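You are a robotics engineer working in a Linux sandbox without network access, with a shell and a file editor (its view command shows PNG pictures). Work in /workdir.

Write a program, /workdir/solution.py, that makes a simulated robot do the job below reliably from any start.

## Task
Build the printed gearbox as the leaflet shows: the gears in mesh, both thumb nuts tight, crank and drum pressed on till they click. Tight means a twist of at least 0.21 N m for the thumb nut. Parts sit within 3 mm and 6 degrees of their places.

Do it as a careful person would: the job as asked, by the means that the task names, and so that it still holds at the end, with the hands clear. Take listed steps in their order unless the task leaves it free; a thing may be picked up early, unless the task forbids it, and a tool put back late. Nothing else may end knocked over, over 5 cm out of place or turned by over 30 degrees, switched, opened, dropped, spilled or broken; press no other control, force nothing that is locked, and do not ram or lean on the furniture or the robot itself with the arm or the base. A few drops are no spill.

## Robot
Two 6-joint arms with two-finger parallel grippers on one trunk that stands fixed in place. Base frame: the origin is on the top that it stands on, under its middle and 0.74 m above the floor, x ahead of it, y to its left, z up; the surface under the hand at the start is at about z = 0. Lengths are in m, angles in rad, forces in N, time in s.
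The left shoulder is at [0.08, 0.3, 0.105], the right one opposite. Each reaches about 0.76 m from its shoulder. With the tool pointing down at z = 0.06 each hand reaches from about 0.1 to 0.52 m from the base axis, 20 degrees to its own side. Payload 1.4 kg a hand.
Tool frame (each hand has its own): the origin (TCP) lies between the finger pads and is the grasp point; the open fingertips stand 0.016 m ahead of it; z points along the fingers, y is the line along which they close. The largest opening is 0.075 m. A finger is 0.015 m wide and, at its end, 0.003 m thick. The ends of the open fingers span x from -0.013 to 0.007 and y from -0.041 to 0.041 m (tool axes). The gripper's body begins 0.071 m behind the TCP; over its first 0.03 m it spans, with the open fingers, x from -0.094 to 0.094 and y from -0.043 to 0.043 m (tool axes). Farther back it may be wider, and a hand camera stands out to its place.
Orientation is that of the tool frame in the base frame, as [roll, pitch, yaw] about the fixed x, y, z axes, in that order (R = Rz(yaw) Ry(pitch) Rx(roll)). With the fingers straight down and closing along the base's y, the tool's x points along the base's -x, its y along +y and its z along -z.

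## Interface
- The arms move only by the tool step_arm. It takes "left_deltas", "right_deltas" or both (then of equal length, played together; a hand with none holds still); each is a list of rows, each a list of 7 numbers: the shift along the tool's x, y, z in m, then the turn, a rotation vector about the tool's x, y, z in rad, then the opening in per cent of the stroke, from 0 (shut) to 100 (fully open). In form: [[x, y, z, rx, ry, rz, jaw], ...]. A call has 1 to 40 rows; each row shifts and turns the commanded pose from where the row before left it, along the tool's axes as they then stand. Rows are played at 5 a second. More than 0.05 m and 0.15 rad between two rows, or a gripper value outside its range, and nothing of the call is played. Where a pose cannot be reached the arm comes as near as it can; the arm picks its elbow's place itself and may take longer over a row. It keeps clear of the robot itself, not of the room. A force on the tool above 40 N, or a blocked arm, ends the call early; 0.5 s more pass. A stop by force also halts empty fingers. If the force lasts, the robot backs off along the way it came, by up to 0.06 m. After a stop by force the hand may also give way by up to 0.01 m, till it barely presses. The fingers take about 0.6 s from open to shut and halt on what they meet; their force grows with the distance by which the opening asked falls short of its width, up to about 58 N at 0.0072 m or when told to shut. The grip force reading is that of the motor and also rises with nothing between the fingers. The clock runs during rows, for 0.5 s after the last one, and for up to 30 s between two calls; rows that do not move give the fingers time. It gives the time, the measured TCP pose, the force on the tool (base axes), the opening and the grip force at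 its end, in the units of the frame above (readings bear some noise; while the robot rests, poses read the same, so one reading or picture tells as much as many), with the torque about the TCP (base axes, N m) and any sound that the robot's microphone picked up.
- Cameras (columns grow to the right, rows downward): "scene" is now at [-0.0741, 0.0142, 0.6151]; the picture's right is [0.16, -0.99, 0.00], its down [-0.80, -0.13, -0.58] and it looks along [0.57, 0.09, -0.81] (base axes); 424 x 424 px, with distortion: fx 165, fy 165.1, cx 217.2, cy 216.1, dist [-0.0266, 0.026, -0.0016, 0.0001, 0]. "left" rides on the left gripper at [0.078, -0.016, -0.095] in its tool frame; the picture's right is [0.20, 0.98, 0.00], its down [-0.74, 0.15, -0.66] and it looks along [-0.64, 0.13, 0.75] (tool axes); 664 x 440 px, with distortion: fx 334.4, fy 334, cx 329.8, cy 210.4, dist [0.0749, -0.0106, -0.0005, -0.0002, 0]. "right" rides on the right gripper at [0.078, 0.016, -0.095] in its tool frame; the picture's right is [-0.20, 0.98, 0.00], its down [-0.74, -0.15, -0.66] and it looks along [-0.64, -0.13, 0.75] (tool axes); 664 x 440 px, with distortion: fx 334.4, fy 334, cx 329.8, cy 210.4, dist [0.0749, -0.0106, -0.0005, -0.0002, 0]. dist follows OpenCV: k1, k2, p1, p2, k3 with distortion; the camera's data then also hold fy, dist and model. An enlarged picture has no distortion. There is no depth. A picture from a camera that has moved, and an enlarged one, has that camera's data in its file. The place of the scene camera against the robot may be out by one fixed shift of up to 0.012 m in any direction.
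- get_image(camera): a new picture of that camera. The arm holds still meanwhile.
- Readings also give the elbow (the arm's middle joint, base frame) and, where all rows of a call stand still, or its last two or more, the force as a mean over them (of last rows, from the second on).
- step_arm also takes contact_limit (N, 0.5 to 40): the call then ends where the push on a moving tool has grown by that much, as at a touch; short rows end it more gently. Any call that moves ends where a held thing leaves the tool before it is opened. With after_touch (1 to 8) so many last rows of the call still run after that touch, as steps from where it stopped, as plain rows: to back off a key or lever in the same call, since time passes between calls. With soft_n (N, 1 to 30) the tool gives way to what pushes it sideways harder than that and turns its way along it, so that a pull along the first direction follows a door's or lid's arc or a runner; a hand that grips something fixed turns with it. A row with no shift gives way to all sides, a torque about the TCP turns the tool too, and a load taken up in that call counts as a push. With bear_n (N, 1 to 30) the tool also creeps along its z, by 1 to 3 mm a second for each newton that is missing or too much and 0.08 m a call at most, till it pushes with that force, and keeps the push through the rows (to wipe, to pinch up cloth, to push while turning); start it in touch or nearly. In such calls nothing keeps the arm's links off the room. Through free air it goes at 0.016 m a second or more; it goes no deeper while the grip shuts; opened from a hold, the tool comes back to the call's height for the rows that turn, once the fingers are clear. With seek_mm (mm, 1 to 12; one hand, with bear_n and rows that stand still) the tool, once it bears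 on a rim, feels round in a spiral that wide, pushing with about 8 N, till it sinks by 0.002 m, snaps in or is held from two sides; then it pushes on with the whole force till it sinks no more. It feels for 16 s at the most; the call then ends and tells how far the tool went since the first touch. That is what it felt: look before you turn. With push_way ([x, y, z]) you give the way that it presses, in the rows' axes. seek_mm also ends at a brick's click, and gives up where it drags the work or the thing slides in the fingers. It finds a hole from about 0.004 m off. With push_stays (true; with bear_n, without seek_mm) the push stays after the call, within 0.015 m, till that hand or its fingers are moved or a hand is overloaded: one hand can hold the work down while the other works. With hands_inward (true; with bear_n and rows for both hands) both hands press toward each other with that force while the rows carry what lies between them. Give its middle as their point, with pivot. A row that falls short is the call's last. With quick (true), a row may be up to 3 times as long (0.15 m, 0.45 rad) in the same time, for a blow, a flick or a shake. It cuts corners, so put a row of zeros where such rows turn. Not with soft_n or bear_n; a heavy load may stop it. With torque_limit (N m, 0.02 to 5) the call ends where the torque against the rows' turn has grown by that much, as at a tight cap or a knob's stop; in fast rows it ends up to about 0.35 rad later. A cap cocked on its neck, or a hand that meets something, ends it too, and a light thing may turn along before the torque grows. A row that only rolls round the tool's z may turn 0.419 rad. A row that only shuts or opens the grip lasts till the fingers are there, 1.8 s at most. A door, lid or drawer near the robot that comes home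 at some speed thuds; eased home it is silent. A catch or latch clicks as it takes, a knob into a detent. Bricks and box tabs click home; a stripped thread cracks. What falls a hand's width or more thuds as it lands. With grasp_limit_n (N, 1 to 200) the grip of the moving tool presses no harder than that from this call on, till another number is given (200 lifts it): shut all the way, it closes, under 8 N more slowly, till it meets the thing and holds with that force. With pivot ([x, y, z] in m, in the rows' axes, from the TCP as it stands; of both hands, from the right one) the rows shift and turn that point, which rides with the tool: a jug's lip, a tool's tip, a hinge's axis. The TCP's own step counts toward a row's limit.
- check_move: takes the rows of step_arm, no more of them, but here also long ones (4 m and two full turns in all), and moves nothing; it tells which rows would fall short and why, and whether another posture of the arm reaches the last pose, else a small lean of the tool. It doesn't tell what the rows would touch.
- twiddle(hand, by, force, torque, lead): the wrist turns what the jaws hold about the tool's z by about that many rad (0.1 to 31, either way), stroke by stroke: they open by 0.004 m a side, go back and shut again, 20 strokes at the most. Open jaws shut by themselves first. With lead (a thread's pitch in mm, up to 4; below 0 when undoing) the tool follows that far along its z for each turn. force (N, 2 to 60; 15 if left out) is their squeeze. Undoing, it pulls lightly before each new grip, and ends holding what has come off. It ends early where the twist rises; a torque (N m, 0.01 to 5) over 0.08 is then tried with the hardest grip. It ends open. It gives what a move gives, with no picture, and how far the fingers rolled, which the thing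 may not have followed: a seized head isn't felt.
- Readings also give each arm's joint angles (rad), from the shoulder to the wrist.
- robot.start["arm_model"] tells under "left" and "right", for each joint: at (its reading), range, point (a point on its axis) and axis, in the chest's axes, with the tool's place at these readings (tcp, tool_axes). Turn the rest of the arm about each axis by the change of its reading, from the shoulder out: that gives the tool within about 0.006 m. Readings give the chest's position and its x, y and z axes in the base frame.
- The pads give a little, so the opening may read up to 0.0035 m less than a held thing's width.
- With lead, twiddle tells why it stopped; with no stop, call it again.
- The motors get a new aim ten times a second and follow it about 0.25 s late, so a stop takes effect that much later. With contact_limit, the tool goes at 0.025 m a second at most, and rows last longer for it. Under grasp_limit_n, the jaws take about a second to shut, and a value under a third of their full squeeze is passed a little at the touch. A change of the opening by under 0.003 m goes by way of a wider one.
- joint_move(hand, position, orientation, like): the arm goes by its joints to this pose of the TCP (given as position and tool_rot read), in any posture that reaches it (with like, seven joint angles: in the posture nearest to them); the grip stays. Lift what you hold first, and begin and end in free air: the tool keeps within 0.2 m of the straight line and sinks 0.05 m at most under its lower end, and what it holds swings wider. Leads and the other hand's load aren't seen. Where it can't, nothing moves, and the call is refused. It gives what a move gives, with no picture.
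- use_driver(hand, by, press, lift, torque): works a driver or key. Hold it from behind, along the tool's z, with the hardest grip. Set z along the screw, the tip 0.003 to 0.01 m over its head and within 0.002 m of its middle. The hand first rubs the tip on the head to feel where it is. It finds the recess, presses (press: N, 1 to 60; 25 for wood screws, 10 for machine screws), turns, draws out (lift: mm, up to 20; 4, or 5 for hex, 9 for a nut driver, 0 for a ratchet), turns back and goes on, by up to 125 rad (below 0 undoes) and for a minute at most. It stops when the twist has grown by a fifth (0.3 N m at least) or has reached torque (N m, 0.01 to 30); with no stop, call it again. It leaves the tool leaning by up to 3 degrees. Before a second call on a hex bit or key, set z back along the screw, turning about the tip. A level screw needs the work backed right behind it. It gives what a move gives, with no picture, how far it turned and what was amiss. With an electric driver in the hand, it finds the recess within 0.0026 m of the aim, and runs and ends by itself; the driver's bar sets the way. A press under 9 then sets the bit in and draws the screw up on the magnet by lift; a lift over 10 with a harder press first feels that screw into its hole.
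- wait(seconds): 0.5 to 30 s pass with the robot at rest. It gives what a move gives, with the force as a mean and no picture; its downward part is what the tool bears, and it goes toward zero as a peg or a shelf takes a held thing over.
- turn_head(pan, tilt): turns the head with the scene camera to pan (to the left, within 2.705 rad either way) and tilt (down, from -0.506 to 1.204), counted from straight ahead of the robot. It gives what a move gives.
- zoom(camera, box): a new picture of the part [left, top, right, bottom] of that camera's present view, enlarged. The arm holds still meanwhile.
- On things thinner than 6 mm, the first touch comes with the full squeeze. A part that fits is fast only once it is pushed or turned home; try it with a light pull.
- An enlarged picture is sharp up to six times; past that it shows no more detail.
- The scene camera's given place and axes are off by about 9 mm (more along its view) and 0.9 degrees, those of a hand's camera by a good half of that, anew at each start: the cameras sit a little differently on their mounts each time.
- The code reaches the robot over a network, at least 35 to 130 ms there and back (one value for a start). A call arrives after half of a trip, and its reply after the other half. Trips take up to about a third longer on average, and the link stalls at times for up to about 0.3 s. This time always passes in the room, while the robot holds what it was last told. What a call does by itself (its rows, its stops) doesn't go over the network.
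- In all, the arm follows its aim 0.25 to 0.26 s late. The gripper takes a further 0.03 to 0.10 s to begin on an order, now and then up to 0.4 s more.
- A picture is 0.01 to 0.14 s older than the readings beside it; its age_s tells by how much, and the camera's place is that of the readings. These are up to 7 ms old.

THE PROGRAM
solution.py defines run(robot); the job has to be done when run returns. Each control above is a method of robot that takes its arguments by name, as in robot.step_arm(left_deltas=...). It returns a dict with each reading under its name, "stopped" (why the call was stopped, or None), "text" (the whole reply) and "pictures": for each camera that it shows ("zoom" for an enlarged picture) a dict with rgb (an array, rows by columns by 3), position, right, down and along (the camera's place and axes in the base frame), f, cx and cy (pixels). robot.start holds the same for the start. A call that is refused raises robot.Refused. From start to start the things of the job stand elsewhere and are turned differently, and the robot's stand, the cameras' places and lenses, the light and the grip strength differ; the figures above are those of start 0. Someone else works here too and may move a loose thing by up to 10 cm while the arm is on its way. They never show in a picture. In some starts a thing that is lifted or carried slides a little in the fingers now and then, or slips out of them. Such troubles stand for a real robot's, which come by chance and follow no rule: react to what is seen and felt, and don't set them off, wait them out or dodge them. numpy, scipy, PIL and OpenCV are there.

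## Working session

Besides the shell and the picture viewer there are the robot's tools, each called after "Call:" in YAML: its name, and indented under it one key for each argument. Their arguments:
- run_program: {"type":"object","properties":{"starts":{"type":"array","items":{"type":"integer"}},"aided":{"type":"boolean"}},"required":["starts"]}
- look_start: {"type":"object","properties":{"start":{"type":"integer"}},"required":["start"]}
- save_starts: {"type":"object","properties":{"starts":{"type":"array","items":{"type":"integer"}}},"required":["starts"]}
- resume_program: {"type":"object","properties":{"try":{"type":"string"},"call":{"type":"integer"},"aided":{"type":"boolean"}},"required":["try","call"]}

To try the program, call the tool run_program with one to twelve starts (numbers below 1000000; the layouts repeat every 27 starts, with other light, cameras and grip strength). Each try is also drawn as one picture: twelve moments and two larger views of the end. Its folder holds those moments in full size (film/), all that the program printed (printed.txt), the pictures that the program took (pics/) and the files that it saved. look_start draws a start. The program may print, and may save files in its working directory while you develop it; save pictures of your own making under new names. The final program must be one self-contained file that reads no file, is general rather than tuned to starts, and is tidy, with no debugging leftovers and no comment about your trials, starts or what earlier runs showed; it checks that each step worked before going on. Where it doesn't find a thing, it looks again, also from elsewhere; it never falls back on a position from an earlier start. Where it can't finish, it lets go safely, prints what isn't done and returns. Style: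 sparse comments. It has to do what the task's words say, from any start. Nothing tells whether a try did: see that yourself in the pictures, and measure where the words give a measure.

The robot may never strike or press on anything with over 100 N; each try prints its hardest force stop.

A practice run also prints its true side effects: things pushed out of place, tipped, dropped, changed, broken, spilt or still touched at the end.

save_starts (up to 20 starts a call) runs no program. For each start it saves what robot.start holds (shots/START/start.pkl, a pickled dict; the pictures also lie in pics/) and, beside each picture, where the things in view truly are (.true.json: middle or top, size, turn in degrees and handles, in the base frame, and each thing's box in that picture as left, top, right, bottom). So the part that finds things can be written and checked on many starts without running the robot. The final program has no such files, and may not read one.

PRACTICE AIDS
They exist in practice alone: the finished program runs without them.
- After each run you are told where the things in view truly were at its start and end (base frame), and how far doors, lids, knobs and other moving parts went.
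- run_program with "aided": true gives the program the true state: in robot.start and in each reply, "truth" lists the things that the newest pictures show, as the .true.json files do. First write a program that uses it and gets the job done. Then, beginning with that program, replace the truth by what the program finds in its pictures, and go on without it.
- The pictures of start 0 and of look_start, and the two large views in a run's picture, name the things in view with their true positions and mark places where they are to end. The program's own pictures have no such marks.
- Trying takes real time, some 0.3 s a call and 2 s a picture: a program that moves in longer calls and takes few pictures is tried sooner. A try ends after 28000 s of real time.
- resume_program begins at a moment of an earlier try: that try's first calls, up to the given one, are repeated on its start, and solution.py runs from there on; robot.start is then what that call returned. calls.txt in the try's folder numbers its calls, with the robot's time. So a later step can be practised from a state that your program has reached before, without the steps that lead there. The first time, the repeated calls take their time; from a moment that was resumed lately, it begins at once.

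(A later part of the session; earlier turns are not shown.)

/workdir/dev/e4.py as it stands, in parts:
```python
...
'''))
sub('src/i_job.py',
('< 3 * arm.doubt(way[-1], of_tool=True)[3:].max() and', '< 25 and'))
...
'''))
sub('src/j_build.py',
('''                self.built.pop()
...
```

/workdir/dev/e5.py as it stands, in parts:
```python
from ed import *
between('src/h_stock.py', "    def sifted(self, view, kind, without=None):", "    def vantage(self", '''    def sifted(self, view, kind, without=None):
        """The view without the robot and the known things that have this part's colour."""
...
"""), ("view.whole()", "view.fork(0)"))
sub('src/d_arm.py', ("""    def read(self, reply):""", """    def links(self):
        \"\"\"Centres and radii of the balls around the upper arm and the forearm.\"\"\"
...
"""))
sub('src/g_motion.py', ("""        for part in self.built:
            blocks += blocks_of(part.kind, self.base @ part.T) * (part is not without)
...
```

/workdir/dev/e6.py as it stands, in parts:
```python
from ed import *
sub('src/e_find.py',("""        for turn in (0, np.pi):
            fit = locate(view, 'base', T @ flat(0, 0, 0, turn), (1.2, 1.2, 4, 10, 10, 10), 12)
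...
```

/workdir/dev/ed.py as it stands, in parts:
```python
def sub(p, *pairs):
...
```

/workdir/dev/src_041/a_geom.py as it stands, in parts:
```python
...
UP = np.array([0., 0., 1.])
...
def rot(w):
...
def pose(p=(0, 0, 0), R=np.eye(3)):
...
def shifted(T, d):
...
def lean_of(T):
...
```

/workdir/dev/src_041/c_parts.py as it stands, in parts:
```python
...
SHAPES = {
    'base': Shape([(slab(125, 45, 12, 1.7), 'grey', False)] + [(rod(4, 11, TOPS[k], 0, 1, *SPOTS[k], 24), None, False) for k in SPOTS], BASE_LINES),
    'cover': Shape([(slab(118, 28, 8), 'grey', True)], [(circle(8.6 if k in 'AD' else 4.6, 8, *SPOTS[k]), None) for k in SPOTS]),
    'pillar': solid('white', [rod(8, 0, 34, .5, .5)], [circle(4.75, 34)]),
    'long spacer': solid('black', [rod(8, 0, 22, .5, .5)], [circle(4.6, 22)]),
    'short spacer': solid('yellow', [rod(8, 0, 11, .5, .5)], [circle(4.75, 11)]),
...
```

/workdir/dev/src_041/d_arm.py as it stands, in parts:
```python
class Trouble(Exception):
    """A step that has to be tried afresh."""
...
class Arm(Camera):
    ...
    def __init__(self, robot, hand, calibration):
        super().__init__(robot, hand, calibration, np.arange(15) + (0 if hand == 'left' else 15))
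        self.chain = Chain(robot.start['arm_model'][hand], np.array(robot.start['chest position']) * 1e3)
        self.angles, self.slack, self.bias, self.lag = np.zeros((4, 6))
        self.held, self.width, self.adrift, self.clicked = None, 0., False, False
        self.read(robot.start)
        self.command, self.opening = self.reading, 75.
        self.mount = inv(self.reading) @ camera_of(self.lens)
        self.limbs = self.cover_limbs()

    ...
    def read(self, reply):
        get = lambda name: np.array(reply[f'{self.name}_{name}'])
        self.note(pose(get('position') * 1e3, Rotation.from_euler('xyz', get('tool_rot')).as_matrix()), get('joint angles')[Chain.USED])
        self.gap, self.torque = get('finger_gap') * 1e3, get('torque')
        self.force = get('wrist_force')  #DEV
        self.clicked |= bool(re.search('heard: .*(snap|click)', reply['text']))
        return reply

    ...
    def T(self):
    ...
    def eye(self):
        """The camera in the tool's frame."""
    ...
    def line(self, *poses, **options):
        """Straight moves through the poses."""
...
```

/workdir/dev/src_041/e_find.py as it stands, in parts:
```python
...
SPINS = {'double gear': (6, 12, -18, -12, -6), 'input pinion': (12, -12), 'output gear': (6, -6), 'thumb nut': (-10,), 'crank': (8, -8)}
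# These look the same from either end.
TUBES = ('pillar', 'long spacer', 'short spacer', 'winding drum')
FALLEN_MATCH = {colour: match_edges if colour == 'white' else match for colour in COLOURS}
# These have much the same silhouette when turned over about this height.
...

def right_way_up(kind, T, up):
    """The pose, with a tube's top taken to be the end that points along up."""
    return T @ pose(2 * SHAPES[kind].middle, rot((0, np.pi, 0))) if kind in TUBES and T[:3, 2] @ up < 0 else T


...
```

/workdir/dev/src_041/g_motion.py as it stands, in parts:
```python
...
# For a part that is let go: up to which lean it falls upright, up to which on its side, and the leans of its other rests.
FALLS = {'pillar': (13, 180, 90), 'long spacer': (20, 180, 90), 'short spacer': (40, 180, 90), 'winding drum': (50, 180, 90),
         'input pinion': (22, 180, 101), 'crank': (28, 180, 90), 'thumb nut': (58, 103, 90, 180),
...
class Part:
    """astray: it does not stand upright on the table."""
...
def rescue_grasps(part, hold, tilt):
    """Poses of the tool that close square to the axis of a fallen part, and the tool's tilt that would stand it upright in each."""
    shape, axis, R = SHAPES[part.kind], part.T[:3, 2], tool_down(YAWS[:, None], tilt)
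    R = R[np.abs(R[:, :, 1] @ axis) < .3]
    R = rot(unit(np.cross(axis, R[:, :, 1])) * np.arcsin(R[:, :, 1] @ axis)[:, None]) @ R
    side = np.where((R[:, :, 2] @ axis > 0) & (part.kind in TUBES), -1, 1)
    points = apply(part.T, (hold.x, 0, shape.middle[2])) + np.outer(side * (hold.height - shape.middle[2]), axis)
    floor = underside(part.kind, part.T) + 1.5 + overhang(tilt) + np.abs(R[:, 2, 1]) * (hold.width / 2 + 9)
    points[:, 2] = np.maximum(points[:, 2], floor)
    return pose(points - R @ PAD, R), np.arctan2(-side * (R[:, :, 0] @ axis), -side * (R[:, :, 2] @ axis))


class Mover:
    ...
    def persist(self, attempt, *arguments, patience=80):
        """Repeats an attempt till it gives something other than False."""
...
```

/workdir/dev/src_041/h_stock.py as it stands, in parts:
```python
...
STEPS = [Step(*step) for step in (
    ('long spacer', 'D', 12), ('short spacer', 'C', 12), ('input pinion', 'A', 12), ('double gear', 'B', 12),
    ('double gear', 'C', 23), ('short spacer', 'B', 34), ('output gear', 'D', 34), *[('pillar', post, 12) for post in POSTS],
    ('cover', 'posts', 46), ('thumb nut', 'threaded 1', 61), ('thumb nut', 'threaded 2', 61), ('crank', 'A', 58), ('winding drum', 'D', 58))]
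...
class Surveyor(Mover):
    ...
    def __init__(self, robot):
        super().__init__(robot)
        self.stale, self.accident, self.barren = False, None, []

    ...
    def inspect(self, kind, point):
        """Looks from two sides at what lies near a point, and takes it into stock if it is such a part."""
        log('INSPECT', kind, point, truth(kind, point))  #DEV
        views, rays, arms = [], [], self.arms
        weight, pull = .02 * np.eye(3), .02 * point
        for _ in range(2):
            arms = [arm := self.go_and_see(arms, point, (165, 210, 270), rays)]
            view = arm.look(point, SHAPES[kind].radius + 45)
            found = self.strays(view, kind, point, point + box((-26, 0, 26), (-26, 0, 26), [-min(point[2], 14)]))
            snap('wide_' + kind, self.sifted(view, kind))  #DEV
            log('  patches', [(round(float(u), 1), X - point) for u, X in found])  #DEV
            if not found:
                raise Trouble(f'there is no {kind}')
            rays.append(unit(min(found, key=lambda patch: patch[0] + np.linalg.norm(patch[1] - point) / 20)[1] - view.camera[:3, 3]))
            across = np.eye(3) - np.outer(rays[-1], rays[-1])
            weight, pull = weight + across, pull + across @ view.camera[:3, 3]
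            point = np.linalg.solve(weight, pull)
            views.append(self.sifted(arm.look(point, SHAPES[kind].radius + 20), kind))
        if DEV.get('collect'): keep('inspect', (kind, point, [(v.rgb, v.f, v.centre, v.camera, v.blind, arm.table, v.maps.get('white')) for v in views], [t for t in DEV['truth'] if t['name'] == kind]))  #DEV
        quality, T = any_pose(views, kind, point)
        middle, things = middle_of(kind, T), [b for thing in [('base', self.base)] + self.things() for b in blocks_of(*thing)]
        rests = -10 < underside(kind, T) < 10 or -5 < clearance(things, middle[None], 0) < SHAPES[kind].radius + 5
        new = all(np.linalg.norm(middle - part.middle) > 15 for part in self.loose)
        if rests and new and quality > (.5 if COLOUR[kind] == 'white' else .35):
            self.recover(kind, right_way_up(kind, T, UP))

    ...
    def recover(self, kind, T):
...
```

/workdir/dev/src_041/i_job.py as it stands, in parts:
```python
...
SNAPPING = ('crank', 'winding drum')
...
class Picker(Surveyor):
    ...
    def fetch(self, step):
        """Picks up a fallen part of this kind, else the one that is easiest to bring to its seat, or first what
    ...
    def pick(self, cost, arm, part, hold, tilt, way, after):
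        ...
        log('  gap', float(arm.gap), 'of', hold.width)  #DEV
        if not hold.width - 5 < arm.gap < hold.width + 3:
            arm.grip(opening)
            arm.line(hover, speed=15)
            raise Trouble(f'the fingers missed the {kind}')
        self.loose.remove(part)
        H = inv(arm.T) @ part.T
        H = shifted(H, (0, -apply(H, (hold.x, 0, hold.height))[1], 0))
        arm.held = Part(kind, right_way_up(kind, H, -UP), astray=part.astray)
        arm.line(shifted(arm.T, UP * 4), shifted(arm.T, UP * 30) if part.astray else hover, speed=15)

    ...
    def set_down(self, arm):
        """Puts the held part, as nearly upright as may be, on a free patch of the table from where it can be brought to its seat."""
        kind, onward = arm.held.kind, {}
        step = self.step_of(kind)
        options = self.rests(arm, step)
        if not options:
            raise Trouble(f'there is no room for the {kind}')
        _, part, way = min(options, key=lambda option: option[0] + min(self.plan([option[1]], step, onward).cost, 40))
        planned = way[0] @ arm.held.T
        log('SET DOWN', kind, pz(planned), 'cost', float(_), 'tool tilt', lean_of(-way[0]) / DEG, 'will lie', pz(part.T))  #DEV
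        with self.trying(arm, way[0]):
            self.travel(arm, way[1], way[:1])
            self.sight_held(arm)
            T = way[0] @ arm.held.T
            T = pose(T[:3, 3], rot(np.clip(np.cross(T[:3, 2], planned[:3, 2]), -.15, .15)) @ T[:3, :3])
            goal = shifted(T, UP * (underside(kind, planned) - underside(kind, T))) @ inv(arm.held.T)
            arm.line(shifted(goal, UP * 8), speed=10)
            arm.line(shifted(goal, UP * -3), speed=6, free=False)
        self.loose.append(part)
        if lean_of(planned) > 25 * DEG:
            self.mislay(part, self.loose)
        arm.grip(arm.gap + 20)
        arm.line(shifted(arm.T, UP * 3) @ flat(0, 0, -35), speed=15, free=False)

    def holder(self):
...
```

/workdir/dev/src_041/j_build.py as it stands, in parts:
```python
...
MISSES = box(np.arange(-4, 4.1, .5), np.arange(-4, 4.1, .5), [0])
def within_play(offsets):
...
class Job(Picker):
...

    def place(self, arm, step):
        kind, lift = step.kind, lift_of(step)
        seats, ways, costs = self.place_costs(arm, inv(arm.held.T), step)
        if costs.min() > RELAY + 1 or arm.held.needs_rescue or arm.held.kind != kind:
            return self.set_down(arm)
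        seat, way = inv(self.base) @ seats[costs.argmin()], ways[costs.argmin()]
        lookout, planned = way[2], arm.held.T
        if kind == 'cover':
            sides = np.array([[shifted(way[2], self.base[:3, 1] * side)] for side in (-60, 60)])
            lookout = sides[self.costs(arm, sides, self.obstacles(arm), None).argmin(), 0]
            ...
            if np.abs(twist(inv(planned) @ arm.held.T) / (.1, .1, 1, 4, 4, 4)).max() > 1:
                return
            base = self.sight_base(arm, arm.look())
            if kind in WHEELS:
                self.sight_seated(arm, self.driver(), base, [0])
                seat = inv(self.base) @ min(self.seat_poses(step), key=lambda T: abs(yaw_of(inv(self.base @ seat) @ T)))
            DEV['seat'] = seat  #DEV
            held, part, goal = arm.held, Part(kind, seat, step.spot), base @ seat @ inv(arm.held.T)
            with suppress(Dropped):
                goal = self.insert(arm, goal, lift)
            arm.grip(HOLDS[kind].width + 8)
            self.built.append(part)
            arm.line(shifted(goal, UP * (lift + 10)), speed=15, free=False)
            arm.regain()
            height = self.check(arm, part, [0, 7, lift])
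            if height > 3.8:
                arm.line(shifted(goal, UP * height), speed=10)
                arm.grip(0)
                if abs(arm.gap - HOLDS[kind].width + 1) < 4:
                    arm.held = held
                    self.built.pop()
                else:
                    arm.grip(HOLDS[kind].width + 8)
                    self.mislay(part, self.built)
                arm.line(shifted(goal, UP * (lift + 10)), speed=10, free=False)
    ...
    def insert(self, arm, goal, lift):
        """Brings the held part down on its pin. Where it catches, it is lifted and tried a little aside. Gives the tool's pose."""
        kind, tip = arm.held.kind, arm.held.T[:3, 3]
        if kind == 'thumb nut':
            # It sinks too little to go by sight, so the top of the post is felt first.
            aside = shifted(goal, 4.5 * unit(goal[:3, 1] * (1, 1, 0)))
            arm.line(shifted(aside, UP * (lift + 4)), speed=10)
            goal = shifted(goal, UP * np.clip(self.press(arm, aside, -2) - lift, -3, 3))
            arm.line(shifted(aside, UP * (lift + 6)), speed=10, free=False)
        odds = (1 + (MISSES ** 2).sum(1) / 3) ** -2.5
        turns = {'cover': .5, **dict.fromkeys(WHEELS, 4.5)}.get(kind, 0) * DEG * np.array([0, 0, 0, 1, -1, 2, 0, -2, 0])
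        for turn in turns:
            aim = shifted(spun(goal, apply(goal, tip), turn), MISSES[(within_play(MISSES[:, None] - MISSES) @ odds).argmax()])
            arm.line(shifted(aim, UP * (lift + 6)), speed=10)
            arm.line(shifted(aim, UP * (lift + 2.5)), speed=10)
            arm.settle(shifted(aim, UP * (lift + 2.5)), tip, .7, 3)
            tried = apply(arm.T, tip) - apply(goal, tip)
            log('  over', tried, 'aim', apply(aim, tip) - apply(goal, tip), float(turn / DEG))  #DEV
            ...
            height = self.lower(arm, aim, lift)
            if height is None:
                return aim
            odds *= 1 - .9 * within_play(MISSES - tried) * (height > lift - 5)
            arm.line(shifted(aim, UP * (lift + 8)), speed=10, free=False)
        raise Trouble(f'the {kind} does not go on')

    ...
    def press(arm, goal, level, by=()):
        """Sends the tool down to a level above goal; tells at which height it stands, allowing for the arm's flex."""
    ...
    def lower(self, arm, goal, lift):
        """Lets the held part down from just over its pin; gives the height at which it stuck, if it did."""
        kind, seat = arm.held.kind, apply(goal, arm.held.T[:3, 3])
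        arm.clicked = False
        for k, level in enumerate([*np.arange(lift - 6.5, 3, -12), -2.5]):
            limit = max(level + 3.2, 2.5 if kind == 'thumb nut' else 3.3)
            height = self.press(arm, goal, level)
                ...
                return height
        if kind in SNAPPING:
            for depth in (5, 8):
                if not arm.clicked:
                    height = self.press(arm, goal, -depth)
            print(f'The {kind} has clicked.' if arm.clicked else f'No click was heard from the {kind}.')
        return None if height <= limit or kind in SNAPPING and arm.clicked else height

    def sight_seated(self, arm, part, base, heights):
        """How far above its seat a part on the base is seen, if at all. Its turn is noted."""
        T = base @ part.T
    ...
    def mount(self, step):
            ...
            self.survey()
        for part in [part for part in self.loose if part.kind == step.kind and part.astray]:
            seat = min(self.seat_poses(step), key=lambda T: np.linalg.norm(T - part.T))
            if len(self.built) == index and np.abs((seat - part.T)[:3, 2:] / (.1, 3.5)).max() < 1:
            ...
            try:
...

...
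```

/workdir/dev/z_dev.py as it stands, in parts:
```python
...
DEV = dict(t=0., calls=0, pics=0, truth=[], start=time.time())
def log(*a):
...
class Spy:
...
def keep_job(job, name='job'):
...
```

```bash
cd /workdir/dev; cat > e7.py <<'E'
from ed import *
sub('src/e_find.py',
("""# These look the same from either end.
TUBES = ('pillar', 'long spacer', 'short spacer', 'winding drum')
""","""# These look the same from either end, but the drum clicks only one way up.
REVERSIBLE = ('pillar', 'long spacer', 'short spacer')
TUBES = (*REVERSIBLE, 'winding drum')
"""),
("""def right_way_up(kind, T, up):""","""def turned_over(kind, T):
    return T @ pose(2 * SHAPES[kind].middle, rot((0, np.pi, 0)))


def right_way_up(kind, T, up):"""),
("return T @ pose(2 * SHAPES[kind].middle, rot((0, np.pi, 0))) if kind in TUBES","return turned_over(kind, T) if kind in TUBES"))
sub('src/g_motion.py',("'winding drum': (50, 180, 90),","'winding drum': (50, 103, 90, 180),"),("(part.kind in TUBES), -1, 1)","(part.kind in REVERSIBLE), -1, 1)"))
sub('src/h_stock.py',("self.stale, self.accident, self.barren = False, None, []","self.stale, self.accident, self.barren, self.facing = False, None, [], {}"),
("self.recover(kind, right_way_up(kind, T, UP))","self.recover(kind, right_way_up(kind, T, self.facing.get(kind, UP) + UP / 3))"))
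sub('src/i_job.py',("right_way_up(kind, H, -UP), astray","right_way_up(kind, H, -UP) if kind in REVERSIBLE else H, astray"),
("""        self.loose.append(part)
        if lean_of(planned)""","""        self.loose.append(part)
        self.facing[kind] = part.T[:3, 2]
        if lean_of(planned)"""))
sub('src/d_arm.py',("self.held, self.width, self.adrift, self.clicked = None, 0., False, False","self.held, self.width, self.adrift, self.clicks = None, 0., False, 0"),
("self.clicked |= bool(","self.clicks += bool("))
sub('src/j_build.py',
('''    def place(self, arm, step):
''','''    def lacks_click(self, kind):
        return kind in SNAPPING[sum(arm.clicks for arm in self.arms):]

    def place(self, arm, step):
'''),
("""            with suppress(Dropped):
                goal = self.insert(arm, goal, lift)
""","""            try:
                goal = self.insert(arm, goal, lift)
            except Dropped:
                if self.lacks_click(kind):
                    raise
"""),
("            if height > 3.8:\n","            if height > 3.8 and kind not in SNAPPING:\n"),
("""            if height is None:
                return aim
            odds *= 1 - .9 * within_play(MISSES - tried) * (height > lift - 5)
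            arm.line(shifted(aim, UP * (lift + 8)), speed=10, free=False)
""","""            if height is None and not self.lacks_click(kind):
                return aim
            arm.line(shifted(aim, UP * (lift + 8)), speed=10, free=False)
            if height is None:
                if kind in TUBES:
                    arm.held = Part(kind, turned_over(kind, arm.held.T), astray=True)
                raise Trouble(f'the {kind} does not click')
            odds *= 1 - .9 * within_play(MISSES - tried) * (height > lift - 5)
"""),
("        arm.clicked = False\n",""),
("""        if kind in SNAPPING:
            for depth in (5, 8):
                if not arm.clicked:
                    height = self.press(arm, goal, -depth)
            print(f'The {kind} has clicked.' if arm.clicked else f'No click was heard from the {kind}.')
        return None if height <= limit or kind in SNAPPING and arm.clicked else height
""","""        for depth in (5, 8):
            if self.lacks_click(kind):
                height = self.press(arm, goal, -depth)
        if kind in SNAPPING and not self.lacks_click(kind):
            print(f'The {kind} has clicked.')
        elif height > limit:
            return height
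"""),
("if part.kind == step.kind and part.astray]:\n            seat =","if part.kind == step.kind and part.astray and not self.lacks_click(part.kind)]:\n            seat ="))
E
PYTHONPATH=. python3 e7.py
cat > x20.py <<'E'
ALL = list(STEPS)
class Job(Job):
    def driver(self): return Part('input pinion', np.eye(4))
    def sight_seated(self, arm, part, base, heights):
        return super().sight_seated(arm, part, base, heights) if part in self.built else None
def run(robot):
    robot = Spy(robot)
    job = Job(robot); DEV['job'], DEV['aided'] = job, bool(DEV['truth'])
    job.persist(job.begin)
    STEPS[:] = [ALL[0], ALL[6], ALL[15], *[s for i, s in enumerate(ALL) if i not in (0, 6, 15)]]
    job.arms[0].clicks = 1
    try:
        for step in STEPS[:2]: job.persist(job.mount, step)
        drum = next(p for p in job.loose if p.kind == 'winding drum')
        arm = None
        def get():
            job.holder() or job.fetch(STEPS[2])
        job.persist(get)
        arm = job.holder(); arm.held = Part('winding drum', turned_over('winding drum', arm.held.T), astray=True)
        log('FLIPPED BELIEF'); keep_job(job)
        job.persist(job.mount, STEPS[2], patience=160)
        print('done')
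    except Trouble as trouble:
        print('gave up', trouble)
    job.persist(job.retire)
E
cd ..; python3 build.py dev/x20.py; cat build.py
```

```text
2290 lines
"""build.py [final | dev/file.py ...] -> solution.py"""
import sys, glob, re
src = ''.join(open(f).read() for f in sorted(glob.glob('/workdir/src/[a-y]_*.py')))
if sys.argv[1:] == ['final']:
    src = ''.join(l for l in src.splitlines(True) if not l.rstrip().endswith('#DEV'))
    sys.path.insert(0, '/workdir/dev'); from fold import fold; src = fold(src)
else:
    src += '\n\n' + open('/workdir/dev/z_dev.py').read() + ''.join('\n\n' + open(f).read() for f in sys.argv[1:])
open('/workdir/solution.py', 'w').write(src)
compile(src, 'solution.py', 'exec')
print(src.count('\n'), 'lines')
```

Call:
run_program:
  starts: [0,4,7,10]
  aided: true

```text
start 0: the program crashed; ended at 704 s after 1754 calls; force stops 0; side effects: none; picture: runs/042_start0/film.png
truly, at the start (base frame, m): gearbox base middle [0.308, 0.067, 0.033], turned -85.0 degrees; pillar middle [0.174, -0.022, 0.017], turned 95.0 degrees; pillar middle [0.492, -0.255, 0.017], turned 125.0 degrees; pillar middle [0.276, -0.111, 0.017], turned -2.0 degrees; pillar middle [0.343, -0.207, 0.017], turned 146.0 degrees; short spacer middle [0.208, -0.254, 0.006], turned 43.0 degrees; long spacer middle [0.387, -0.148, 0.011], turned 50.0 degrees; double gear middle [0.205, 0.237, 0.011], turned -8.0 degrees; double gear middle [0.098, 0.067, 0.011], turned 64.0 degrees; output gear middle [0.227, 0.329, 0.017], turned -158.0 degrees; gearbox cover middle [0.43, 0.08, 0.004], turned 81.0 degrees; thumb nut middle [0.568, -0.228, 0.007], turned 61.0 degrees; thumb nut middle [0.523, -0.107, 0.007], turned -130.0 degrees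; crank middle [0.281, 0.263, 0.015], turned 4.0 degrees; winding drum middle [0.414, 0.249, 0.009], turned 68.0 degrees; burnt hot end middle [0.435, -0.365, 0.007], turned -90.0 degrees
truly, at the end (base frame, m): gearbox base middle [0.308, 0.067, 0.033], turned -85.0 degrees; pillar middle [0.174, -0.022, 0.017], turned 95.0 degrees; pillar middle [0.492, -0.255, 0.017], turned 125.0 degrees; pillar middle [0.276, -0.111, 0.017], turned -2.0 degrees; pillar middle [0.343, -0.207, 0.017], turned 146.0 degrees; short spacer middle [0.208, -0.254, 0.006], turned 43.0 degrees; double gear middle [0.205, 0.237, 0.011], turned -8.0 degrees; double gear middle [0.098, 0.067, 0.011], turned 64.0 degrees; input pinion middle [0.148, 0.334, 0.028], turned 12.0 degrees; output gear middle [0.313, 0.011, 0.051], turned -103.0 degrees; gearbox cover middle [0.43, 0.08, 0.004], turned 81.0 degrees; thumb nut middle [0.568, -0.228, 0.007], turned 61.0 degrees; thumb nut middle [0.523, -0.107, 0.007], turned -130.0 degrees; crank middle [0.281, 0.263, 0.015], turned 4.0 degrees; winding drum middle [0.358, 0.33, 0.009], turned 58.0 degrees; new hot end middle [0.305, -0.33, 0.007], turned -90.0 degrees
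gave up there is no free way
Traceback (most recent call last):
  File "solution.py", line 2290, in run
    job.persist(job.retire)
    ~~~~~~~~~~~^^^^^^^^^^^^
  File "solution.py", line 1338, in persist
    raise Trouble(reason)
<run_path>.Trouble: there is no free way

start 4: the program ran to its end; ended at 679 s after 354 calls; force stops 0; side effects: none; picture: runs/042_start4/film.png
truly, at the start (base frame, m): gearbox base middle [0.328, 0.04, 0.033], turned -84.0 degrees; pillar middle [0.478, -0.211, 0.017], turned 126.0 degrees; pillar middle [0.154, -0.032, 0.017], turned -119.0 degrees; pillar middle [0.067, -0.083, 0.017], turned 66.0 degrees; pillar middle [0.124, -0.196, 0.017], turned 93.0 degrees; long spacer middle [0.304, -0.125, 0.011], turned 65.0 degrees; double gear middle [0.211, -0.013, 0.011], turned -94.0 degrees; double gear middle [0.271, 0.346, 0.011], turned -170.0 degrees; input pinion middle [0.224, 0.162, 0.028], turned -36.0 degrees; output gear middle [0.324, 0.261, 0.017], turned -92.0 degrees; gearbox cover middle [0.459, 0.09, 0.004], turned -87.0 degrees; thumb nut middle [0.149, 0.012, 0.007], turned -96.0 degrees; thumb nut middle [0.365, -0.174, 0.007], turned -129.0 degrees; crank middle [0.193, 0.075, 0.015], turned -104.0 degrees; winding drum middle [0.436, 0.263, 0.009], turned 24.0 degrees; burnt hot end middle [0.435, -0.365, 0.007], turned -90.0 degrees
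truly, at the end (base frame, m): gearbox base middle [0.328, 0.04, 0.033], turned -84.0 degrees; pillar middle [0.478, -0.211, 0.017], turned 126.0 degrees; pillar middle [0.154, -0.032, 0.017], turned -119.0 degrees; pillar middle [0.067, -0.083, 0.017], turned 66.0 degrees; pillar middle [0.124, -0.196, 0.017], turned 93.0 degrees; double gear middle [0.211, -0.013, 0.011], turned -94.0 degrees; double gear middle [0.271, 0.346, 0.011], turned -170.0 degrees; input pinion middle [0.224, 0.162, 0.028], turned -36.0 degrees; output gear middle [0.335, -0.017, 0.051], turned -84.0 degrees; gearbox cover middle [0.459, 0.09, 0.004], turned -87.0 degrees; thumb nut middle [0.149, 0.012, 0.007], turned -96.0 degrees; thumb nut middle [0.365, -0.174, 0.007], turned -129.0 degrees; crank middle [0.193, 0.075, 0.015], turned -104.0 degrees; winding drum middle [0.335, -0.017, 0.067], turned -153.0 degrees; new hot end middle [0.305, -0.33, 0.007], turned -90.0 degrees; burnt hot end middle [0.435, -0.365, 0.007], turned -90.0 degrees
Setback: the winding drum does not click.
The winding drum has clicked.
done

start 7: the program crashed; ended at 865 s after 1274 calls; force stops 2, the hardest at 48 N; side effects: none; picture: runs/042_start7/film.png
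truly, at the start (base frame, m): gearbox base middle [0.334, 0.058, 0.033], turned -88.0 degrees; pillar middle [0.164, -0.028, 0.017], turned 106.0 degrees; pillar middle [0.191, -0.132, 0.017], turned 108.0 degrees; pillar middle [0.387, -0.307, 0.017], turned -79.0 degrees; pillar middle [0.422, -0.288, 0.017], turned 174.0 degrees; short spacer middle [0.446, -0.241, 0.006], turned 68.0 degrees; short spacer middle [0.505, -0.15, 0.006], turned -2.0 degrees; long spacer middle [0.443, -0.104, 0.011], turned -162.0 degrees; double gear middle [0.215, 0.123, 0.011], turned -81.0 degrees; double gear middle [0.281, 0.256, 0.011], turned 166.0 degrees; input pinion middle [0.201, 0.048, 0.028], turned 120.0 degrees; output gear middle [0.427, 0.251, 0.017], turned -172.0 degrees; gearbox cover middle [0.456, 0.061, 0.004], turned -94.0 degrees; thumb nut middle [0.234, -0.161, 0.007], turned 0.0 degrees; thumb nut middle [0.376, -0.135, 0.007], turned -57.0 degrees; crank middle [0.357, 0.249, 0.015], turned -119.0 degrees
truly, at the end (base frame, m): gearbox base middle [0.334, 0.058, 0.033], turned -88.0 degrees; pillar middle [0.164, -0.028, 0.017], turned 106.0 degrees; pillar middle [0.191, -0.132, 0.017], turned 108.0 degrees; pillar middle [0.387, -0.307, 0.017], turned -79.0 degrees; pillar middle [0.422, -0.288, 0.017], turned 174.0 degrees; short spacer middle [0.446, -0.241, 0.006], turned 68.0 degrees; short spacer middle [0.505, -0.15, 0.006], turned -2.0 degrees; long spacer middle [0.336, 0.001, 0.023], turned -169.0 degrees; double gear middle [0.215, 0.123, 0.011], turned -81.0 degrees; double gear middle [0.281, 0.256, 0.011], turned 166.0 degrees; input pinion middle [0.201, 0.048, 0.028], turned 120.0 degrees; output gear middle [0.336, 0.001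, 0.051], turned -124.0 degrees; gearbox cover middle [0.456, 0.061, 0.004], turned -94.0 degrees; thumb nut middle [0.234, -0.161, 0.007], turned 0.0 degrees; thumb nut middle [0.376, -0.135, 0.007], turned -57.0 degrees; crank middle [0.357, 0.249, 0.015], turned -119.0 degrees
Setback: stopped in row 3 (right hand): the force on the tool passed its limit at 44 N (the readings are from after the stop); the commanded pose is now the measured one.
Setback: stopped in row 3 (right hand): the force on the tool passed its limit at 48 N (the readings are from after the stop); the commanded pose is now the measured one.
Setback: the winding drum does not click.
Setback: no winding drum is in reach.
Setback: no winding drum is in reach.
gave up there is no free way
Traceback (most recent call last):
  File "solution.py", line 2290, in run
    job.persist(job.retire)
    ~~~~~~~~~~~^^^^^^^^^^^^
  File "solution.py", line 1338, in persist
    raise Trouble(reason)
<run_path>.Trouble: there is no free way

start 10: the program ran to its end; ended at 637 s after 335 calls; force stops 0; side effects: none; picture: runs/042_start10/film.png
truly, at the start (base frame, m): gearbox base middle [0.304, 0.027, 0.033], turned -89.0 degrees; pillar middle [0.448, -0.142, 0.017], turned -74.0 degrees; pillar middle [0.215, 0.017, 0.017], turned 71.0 degrees; pillar middle [0.599, -0.155, 0.017], turned -103.0 degrees; pillar middle [0.197, 0.086, 0.017], turned -160.0 degrees; short spacer middle [0.427, -0.186, 0.006], turned 106.0 degrees; long spacer middle [0.165, -0.115, 0.011], turned 108.0 degrees; double gear middle [0.147, -0.029, 0.011], turned 0.0 degrees; double gear middle [0.468, 0.39, 0.011], turned 68.0 degrees; input pinion middle [0.362, 0.368, 0.028], turned 157.0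 degrees; output gear middle [0.428, 0.275, 0.017], turned -36.0 degrees; gearbox cover middle [0.472, 0.028, 0.004], turned -87.0 degrees; thumb nut middle [0.182, -0.192, 0.007], turned 77.0 degrees; thumb nut middle [0.397, -0.245, 0.007], turned 72.0 degrees; crank middle [0.155, 0.195, 0.015], turned -174.0 degrees; winding drum middle [0.293, 0.357, 0.009], turned 20.0 degrees
truly, at the end (base frame, m): gearbox base middle [0.304, 0.027, 0.033], turned -89.0 degrees; pillar middle [0.448, -0.142, 0.017], turned -74.0 degrees; pillar middle [0.215, 0.017, 0.017], turned 71.0 degrees; pillar middle [0.599, -0.155, 0.017], turned -103.0 degrees; pillar middle [0.197, 0.086, 0.017], turned -160.0 degrees; double gear middle [0.147, -0.029, 0.011], turned 0.0 degrees; double gear middle [0.468, 0.39, 0.011], turned 68.0 degrees; input pinion middle [0.362, 0.368, 0.028], turned 157.0 degrees; output gear middle [0.305, -0.03, 0.051], turned -35.0 degrees; gearbox cover middle [0.472, 0.028, 0.004], turned -87.0 degrees; thumb nut middle [0.182, -0.192, 0.007], turned 77.0 degrees; thumb nut middle [0.397, -0.245, 0.007], turned 72.0 degrees; crank middle [0.155, 0.195, 0.015], turned -174.0 degrees; winding drum middle [0.305, -0.03, 0.067], turned -8.0 degrees; new hot end middle [0.294, -0.336, 0.007], turned -91.0 degrees; burnt hot end middle [0.444, -0.361, 0.007], turned -89.0 degrees
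Setback: the winding drum does not click.
The winding drum has clicked.
done
```

```bash
cd /workdir
for s in 0 7; do n=$(grep -n "FLIPPED" runs/042_start$s/log.txt | head -1 | cut -d: -f1); echo == $s; tail -n +$n runs/042_start$s/log.txt | sed 's/array//g; s/; the commanded pose is now the measured one//' | grep -v -e ' travel' -e '  base' -e 'grasp miss' -e '  patches' -e '  stock' -e '  sight' -e 'lower' -e ' over ' -e '  true'| awk '{k=$0; sub(/^\[[^]]*\]/,"",k); if (k!=p) print; p=k}' | cut -c1-165 | head -$((s==0?22:62)); done
```

```text
== 0
[127 250s] FLIPPED BELIEF
[127 250s] SET DOWN winding drum (366.8 314.5 26.3 yaw -175.8 lean 140.0) cost 53.28 tool tilt 39.95 will lie (365.0 320.0 18.0 yaw -179.9 lean 180.0)
[130 263s]   held winding drum share 0.98 n 162 support 0.83 moved [-0.2 -0.4  0.4 -0.1 -0.8 -0.3] lean 139.96 truth [365. 319.  55.] err [0.7 1.1 0.3] yaw 65.0 tilt
[148 277s] INSPECT winding drum [361.8 331.2   9. ] truth [358. 330.   9.] err [3.8 1.2 0. ] yaw 58.0 tilt 0
[156 306s]   any winding drum 0.95 [0.98, 0.96] (358.8 334.1 -1.1 yaw -103.9 lean 1.3) rivals [(0.94, 1), (0.95, 1), (0.48, 9), (0.95, 1), (0.4, 31), (0.94, 1), (0.9
[156 306s] INSPECT input pinion [158.  340.3  15. ] no truth
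[164 324s]   any input pinion 0.93 [0.99, 0.88] (147.5 337.5 2.8 yaw -60.0 lean 0.9) rivals [(0.92, 0), (0.34, 14), (0.3, 11), (0.93, 0), (0.31, 8), (0.24, 12), (0.3
[164 324s] STEP winding drum D left cost 28.61 tilt 42.00 (40, 11, 0.0) (359.0 333.7 16.8 yaw 76.1 lean 178.7) ASTRAY 
[165 324s]   check 22 left hand would fall short: row 5 (row 5: the arm would meet the robot's body; short by 0.004 m and 0.0 rad; another posture of the arm reaches
[169 324s]   check 27 left hand would fall short: row 5 (row 5: the arm would meet the robot's body; short by 0.004 m and 0.0 rad; another posture of the arm reaches
[170 324s]   check 22 left hand would fall short: row 5 (row 5: the arm would meet the robot's body; short by 0.004 m and 0.0 rad; another posture of the arm reaches
[170 324s] TROUBLE NoWay('there is no free way') 
[170 324s] STEP winding drum D left cost 29.48 tilt 42.00 (40, 11, 0.0) (359.0 333.7 16.8 yaw 76.1 lean 178.7) ASTRAY 
[171 324s]   check 22 left hand would fall short: row 5, 6 (row 5: the arm would meet the robot's body; short by 0.004 m and 0.0 rad; another posture of the arm reac
[174 324s]   check 27 left hand would fall short: row 5, 6 (row 5: the arm would meet the robot's body; short by 0.004 m and 0.0 rad; another posture of the arm reac
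[175 324s]   check 22 left hand would fall short: row 5, 6 (row 5: the arm would meet the robot's body; short by 0.004 m and 0.0 rad; another posture of the arm reac
[176 324s]   check 22 left hand would fall short: row 5 (row 5: the arm would meet the robot's body; short by 0.004 m and 0.0 rad; another posture of the arm reaches
[176 324s] TROUBLE NoWay('there is no free way') 
[176 324s] STEP winding drum D left cost 29.99 tilt 42.00 (40, 11, 0.0) (359.0 333.7 16.8 yaw 76.1 lean 178.7) ASTRAY 
[177 324s]   check 26 left hand would fall short: row 5, 6 (row 5: the arm would meet the robot's body; short by 0.004 m and 0.0 rad; another posture of the arm reac
[179 324s]   check 26 left hand would fall short: row 5 (row 5: the arm would meet the robot's body; short by 0.004 m and 0.0 rad; another posture of the arm reaches
[180 324s]   check 31 left hand would fall short: row 5 (row 5: the arm would meet the robot's body; short by 0.004 m and 0.0 rad; another posture of the arm reaches
== 7
[118 185s] FLIPPED BELIEF
[118 185s] SET DOWN winding drum (359.3 353.8 26.3 yaw -124.5 lean 140.0) cost 49.82 tool tilt 39.95 will lie (365.0 355.0 18.0 yaw -132.0 lean 180.0)
[121 206s]   held winding drum share 1.00 n 163 support 0.85 moved [-1.1  0.2 -0.3 -0.5 -0.1  1.3] lean 141.40 no truth
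[139 217s] INSPECT winding drum [374.5 346.7   9. ] no truth
[147 249s]   any winding drum 0.92 [0.94, 0.99] (363.2 351.9 -0.8 yaw 3.7 lean 2.3) rivals [(0.92, 2), (0.91, 2), (0.83, 2), (0.92, 2), (0.92, 2), (0.91, 2), (0.44, 
[147 249s] STEP winding drum D left cost 28.45 tilt 42.00 (40, 11, 0.0) (363.7 351.3 17.2 yaw -176.3 lean 177.7) ASTRAY 
[155 262s]   gap 38.40 of 40
[156 264s] SET DOWN winding drum (300.2 -197.9 23.4 yaw -101.9 lean 103.0) cost 33.85 tool tilt 33.41 will lie (300.3 -197.7 20.0 yaw -36.2 lean 90.0)
[159 276s]   held winding drum share 0.74 n 142 support 0.42 moved [-0.3 -0.5  1.8 -0.3  0.2  0.8] lean 103.71 no truth
[177 290s] INSPECT winding drum [ 309.4 -195.9    9. ] no truth
[185 322s]   any winding drum 0.80 [0.76, 0.94] (286.5 -205.0 15.3 yaw -54.7 lean 90.5) rivals [(0.78, 89), (0.8, 90), (0.43, 89), (0.79, 90), (0.6, 89), (0.45, 89),
[185 322s] STEP winding drum D right cost 8.50 tilt 42.00 (40, 11, 0.0) (297.4 -190.6 15.2 yaw 125.3 lean 89.5) ASTRAY 
[195 338s]   gap 38.40 of 40
[196 339s] SET DOWN winding drum (295.4 -277.0 4.4 yaw -71.8 lean 13.0) cost 6.13 tool tilt 33.64 will lie (295.0 -275.0 0.0 yaw -72.0 lean 0.0)
[199 352s]   held winding drum share 0.96 n 167 support 0.73 moved [-0.2 -0.9  1.5  2.4 -0.7  0.3] lean 13.92 no truth
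[203 359s] STEP winding drum D right cost 0.63 tilt 8.00 (40, 1.5, 0.0) (295.0 -275.0 0.0 yaw -72.0 lean 0.0)  
[210 369s]    < step_arm {} stopped in row 3 (right hand): the force on the tool passed its limit at 44 N (the readings are from after the stop) 
[210 369s] TROUBLE Stopped('stopped in row 3 (right hand): the force on the tool passed its limit at 44 N (the readings are from after the stop)') 
[210 369s] STEP winding drum D right cost 0.65 tilt 8.00 (40, 1.5, 0.0) (305.1 -283.2 -0.6 yaw -72.4 lean 0.0)  
[219 379s]    < step_arm {} stopped in row 3 (right hand): the force on the tool passed its limit at 48 N (the readings are from after the stop) 
[219 379s] TROUBLE Stopped('stopped in row 3 (right hand): the force on the tool passed its limit at 48 N (the readings are from after the stop)') 
[219 379s] STEP winding drum D right cost 0.73 tilt 8.00 (40, 1.5, 0.0) (305.9 -283.7 -0.3 yaw -71.7 lean 0.0)  
[228 391s]   gap 38.90 of 40
[232 397s]   held winding drum share 0.83 n 137 support 0.67 moved [ 0.2 -0.2 -0.3  0.1  0.6  0.8] lean 0.54 no truth
[241 407s] TROUBLE Trouble('the winding drum does not click') 
[241 407s] SET DOWN winding drum (328.2 -199.5 26.3 yaw 162.8 lean 140.0) cost 50.86 tool tilt 31.92 will lie (330.0 -205.0 18.0 yaw 155.4 lean 180.0)
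[244 426s]   held winding drum share 0.99 n 145 support 0.81 moved [ 0.   0.  -0.1 -0.1 -0.1  0. ] lean 139.91 no truth
[262 439s] INSPECT winding drum [ 330.1 -218.9    9. ] no truth
[270 483s]   any winding drum 0.95 [0.99, 0.97] (332.0 -215.2 0.4 yaw -156.7 lean 0.4) rivals [(0.94, 0), (0.64, 8), (0.93, 0), (0.94, 0), (0.94, 0), (0.95, 0), (0.9
[270 483s] STEP winding drum D left cost 28.49 tilt 42.00 (40, 11, 0.0) (332.1 -215.1 18.4 yaw 23.3 lean 179.6) ASTRAY 
[275 499s]   rival 0.41 0.89 (350.2 -238.7 18.7 yaw 22.6 lean 177.6) (337.7 -220.5 26.9 yaw 22.4 lean 178.6)
[283 510s]   gap 38.00 of 40
[284 511s] SET DOWN winding drum (-28.6 108.4 23.4 yaw -81.4 lean 103.0) cost 34.61 tool tilt 36.79 will lie (-28.9 108.4 20.0 yaw -79.7 lean 90.0)
[288 535s]   held winding drum share 0.78 n 117 support 0.28 moved [-0.3  0.5  0.3  0.  -1.4 -0.4] lean 103.34 no truth
[308 565s] INSPECT winding drum [  1.5 121.8  15. ] no truth
[311 601s]    < step_arm {} None left hand out of reach, approached as far as the arm can: row 33 (row 33: the arm would meet the robot's body; short by 0.005 m and 
[311 601s] search for ['winding drum']
[315 614s] INSPECT winding drum [ 4.4 85.2 15. ] no truth
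[324 630s]   any winding drum 0.77 [0.76, 0.82] (-1.6 102.9 33.8 yaw 112.4 lean 88.9) rivals [(0.76, 91), (0.75, 88), (0.76, 91), (0.22, 71), (0.41, 88), (0.18, 62),
[324 630s] search for ['winding drum']
[330 646s] INSPECT winding drum [415.5 -35.4  15. ] no truth
[335 656s] INSPECT winding drum [311.9  -4.2  15. ] no truth
[340 666s] search for ['winding drum']
[345 676s] INSPECT winding drum [ -4.2 133.5  15. ] no truth
[355 694s]   any winding drum 0.85 [0.79, 0.97] (-13.9 98.9 31.5 yaw 139.2 lean 91.0) rivals [(0.84, 88), (0.84, 91), (0.84, 91), (0.19, 50), (0.84, 88), (0.85, 91),
[355 694s] search for ['winding drum']
[365 718s] TROUBLE Trouble('no winding drum is in reach') 
[379 722s] INSPECT winding drum [  1.5 121.9  15. ] no truth
[380 722s]   check 20 left hand would fall short: row 9, 10 (row 9: the arm would meet the robot's body; short by 0.008 m and 0.052 rad; another posture of the arm r
[383 763s]    < step_arm {} None left hand out of reach, approached as far as the arm can: row 33 (row 33: the arm would meet the robot's body; short by 0.005 m and 
[383 763s] search for ['winding drum']
[388 776s] INSPECT winding drum [ 4.  85.1 15. ] no truth
[390 782s]    < step_arm {} None left hand out of reach, approached as far as the arm can: row 18 (row 18: the arm would meet the robot's body; short by 0.013 m and 
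[390 782s] INSPECT winding drum [480.  -98.7  15. ] no truth
[391 782s]   check 15 left hand would fall short: row 2, 3 (row 2: the arm would meet the robot's body; short by 0.08 m and 0.14 rad; another posture of the arm reac
[392 782s]   check 15 left hand would fall short: row 6 (row 6: the arm would meet the robot's body; short by 0.038 m and 0.07 rad; another posture of the arm reache
[393 782s]   check 15 left hand would fall short: row 2, 3 (row 2: the arm would meet the robot's body; short by 0.08 m and 0.14 rad; another posture of the arm reac
[394 782s]   check 20 left hand would fall short: row 6 (row 6: the arm would meet the robot's body; short by 0.038 m and 0.07 rad; another posture of the arm reache
[394 782s] search for ['winding drum']
[395 782s]   check 15 left hand would fall short: row 2 (row 2: the arm would meet the robot's body; short by 0.045 m and 0.175 rad; another posture of the arm reach
[398 784s]    < step_arm {} None left hand out of reach, approached as far as the arm can: row 1 (row 1: the arm would meet the robot's body; short by 0.007 m and 0.
[398 784s] search for ['winding drum']
```

```bash
cd /workdir; sed -n 80,128p src/g_motion.py | grep -v "#DEV"; sed -n 162,225p src/g_motion.py
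```

```text
        self.robot, self.calibration = robot, Calibration()
        self.head = Head(robot, self.calibration)
        self.arms = [Arm(robot, hand, self.calibration) for hand in ('left', 'right')]
        self.room, self.loose, self.built, self.shunned = None, [], [], []

    @property
    def base(self):
        return self.calibration.base

    def things(self, without=None):
        return [(part.kind, T @ part.T) for parts, T in ((self.loose, np.eye(4)), (self.built, self.base)) for part in parts if part is not without]

    def obstacles(self, arm, without=None):
        other = self.arms[arm is self.arms[0]]
        centres, radii = other.balls(SALUTE * (0, 1, 1, 1, 1, 1), 75)
        blocks = [block(pose(c), 0, 0, r + 5, c[2] + r, c[2] - r) for c, r in zip(centres, radii - 8) if r > 12]
        blocks += [block(flat(*other.chain.foot), 0, 0, 57, 125), *BODY, *self.room.walls, *blocks_of('base', self.base)]
        for part in self.built:
            blocks += blocks_of(part.kind, self.base @ part.T) * (part is not without)
        for part in self.loose:
            blocks += blocks_of(part.kind, part.T, 2) * (part is not without)
        return blocks

    @staticmethod
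    def leeway(arm, q, blocks, gap=None):
        centres, radii = arm.balls(q, gap)
        hand = len(radii) - sum(map(len, arm.limbs))
        turret = clearance([block(flat(*arm.chain.foot), 0, 0, 58, 125)], centres[..., :hand, :], radii[:hand])
        M = arm.chain.links(q)[1]
        X = (centres[..., :hand, :] - M[..., None, :3, 3]) @ M[..., :3, :3] - arm.chain.points[1]
        upper_arm = np.linalg.norm(np.maximum(np.abs(X - (0, 0, 140)) - (20, 20, 120), 0), axis=-1) - 10 - radii[:hand]
        return np.min([clearance(blocks, centres, radii), turret, upper_arm.min(-1), (centres[..., 2] - radii)[..., radii > 1.5].min(-1) - 7], 0)

    def costs(self, arm, ways, blocks, gap):
        """How awkward each way (a few poses of the tool) is; infinite where it cannot be gone."""
        q = arm.chain.solve(ways)
        margin, cost = arm.margin(q).min(1), np.full(len(q), np.inf)
        ok = margin > .025
        if ok.any():
            leeway = np.maximum(self.leeway(arm, q[ok], blocks, gap).min(1), -5)
            cost[ok] = np.where(leeway > -4.5, 8 * np.exp(-leeway / 3) + np.exp(-leeway / 15), np.inf)
            cost[ok] += 3 * np.exp(-margin[ok] / .06) + .08 * q[ok, 0, 5] ** 2 + 2 * (q[ok, 0, 4] - np.pi / 2) ** 2
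        return cost + self.aversion(arm, ways[:, 0])

    def aversion(self, arm, poses):
        """A cost for being near a pose from which something has failed."""
        apart = [np.linalg.norm((poses - T)[:, :3] * (1, 1, 1, 1 / 80), axis=(1, 2)) for culprit, T in self.shunned if culprit is arm]
        return sum(4 * np.exp(-(a / .35) ** 2) for a in apart)

    @staticmethod
    def lowest(arm, q):
        centres, radii = arm.balls(q)
        return (centres[..., 2] - radii).min(-1)

    def rise(self, arm, q, blocks):
        """Joint angles from q up to where the hand passes over everything on the table."""
        T, lack = arm.chain.forward(q), HIGH - self.lowest(arm, q)
        if lack < 1:
            return q[None]
        out, best = np.r_[unit(T[:2, 3] - arm.chain.foot), 0], (-np.inf, q[None])
        for tilt, back in ((0, 0), (8, 0), (16, 0), (0, 30), (8, 30), (25, 10), (16, 50), (-10, 0), (0, -30), (-15, -30)):
            top = pose(T[:3, 3] + lack * UP - back * out, rot(np.cross(out, UP) * tilt * DEG) @ T[:3, :3])
            if arm.margin(arm.chain.solve(top)) > 0:
                path = arm.chain.solve(between(T, shifted(top, UP * (HIGH - self.lowest(arm, arm.chain.solve(top)))), 6))
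                if arm.margin(path[1:]).min() > .02:
                    leeway = self.leeway(arm, path, blocks)
                    if leeway.min() > min(leeway[0] - .5, 12):
                        return path
                    best = max(best, (leeway[1:].min(), path), key=lambda b: b[0])
        return best[1]

    def travel(self, arm, goal, then=()):
        """Takes the hand over everything to a pose or to joint angles, if it can go on from there to the
        poses in then. The other arm makes way first."""
        other = self.arms[arm is self.arms[0]]
        if goal is not SALUTE and np.abs(other.q - SALUTE).max() > .25:
            self.travel(other, SALUTE)
        arm.regain()
        blocks = self.obstacles(arm)
        up, down = (self.rise(arm, q, blocks) for q in (arm.q, arm.chain.solve(goal) if goal.ndim == 2 else goal))
        a, b = up[-1], down[-1]
        tucked = [np.r_[q[0], TUCK[1:5], q[5]] for q in (a, b)]
        routes, arrival = [], [*down[::-1][1:], *map(arm.chain.solve, then)]
        for stops in ([], self.rise(arm, (a + b) / 2, blocks)[-1:], tucked[:1], tucked[1:], tucked, [TUCK], [tucked[0], TUCK, tucked[1]]):
            stops = [a, *stops, b]
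            path = np.vstack([np.linspace(p, q, 14) for p, q in zip(stops, stops[1:])])
            leeway = np.minimum(self.leeway(arm, path, blocks), 2 * (self.lowest(arm, path) - min(HIGH, *self.lowest(arm, path[[0, -1]])) + 15))
            if leeway.min() > min(leeway[0] - 2, -3):
                routes.append((max(min(leeway[0] - 2, leeway[-1] - 2, 15) - leeway.min(), 0), stops, path[::len(path) // 20 + 1]))
        for _, stops, samples in sorted(routes, key=lambda route: route[0]):
            barred = self.barred(arm, [*up[1:], *samples, b, *arrival])
            if not barred:
                log('  travel', arm.name, 'stops', len(stops), 'lack', float(_))  #DEV
                tight = self.leeway(arm, np.vstack([samples, down]), BODY + self.room.walls).min() < 15
                return arm.follow(np.vstack([up[1:-1], stops, down[::-1][1:]]), *(13, .05) * int(tight))
            if barred <= len(arrival) + 1:
                break
        raise NoWay('there is no free way')

    def barred(self, arm, path):
        """How many of the last joint angles of a path the robot's own body keeps the arm from."""
        rows = arm.rows(arm.chain.forward(np.array([q - arm.error(q) for q in path[-40:]])))[0]
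        try:
            text = self.robot.check_move(**{arm.name + '_deltas': rows})['text']
        except self.robot.Refused as refusal:
            log('  check refused', refusal)  #DEV
            return 0
        if 'every row' not in text: log('  check', len(rows), text[:200])  #DEV
        first = re.search(r'row (\d+): the arm would meet', text)
        return len(rows) + 1 - int(first[1]) if first else 0
```

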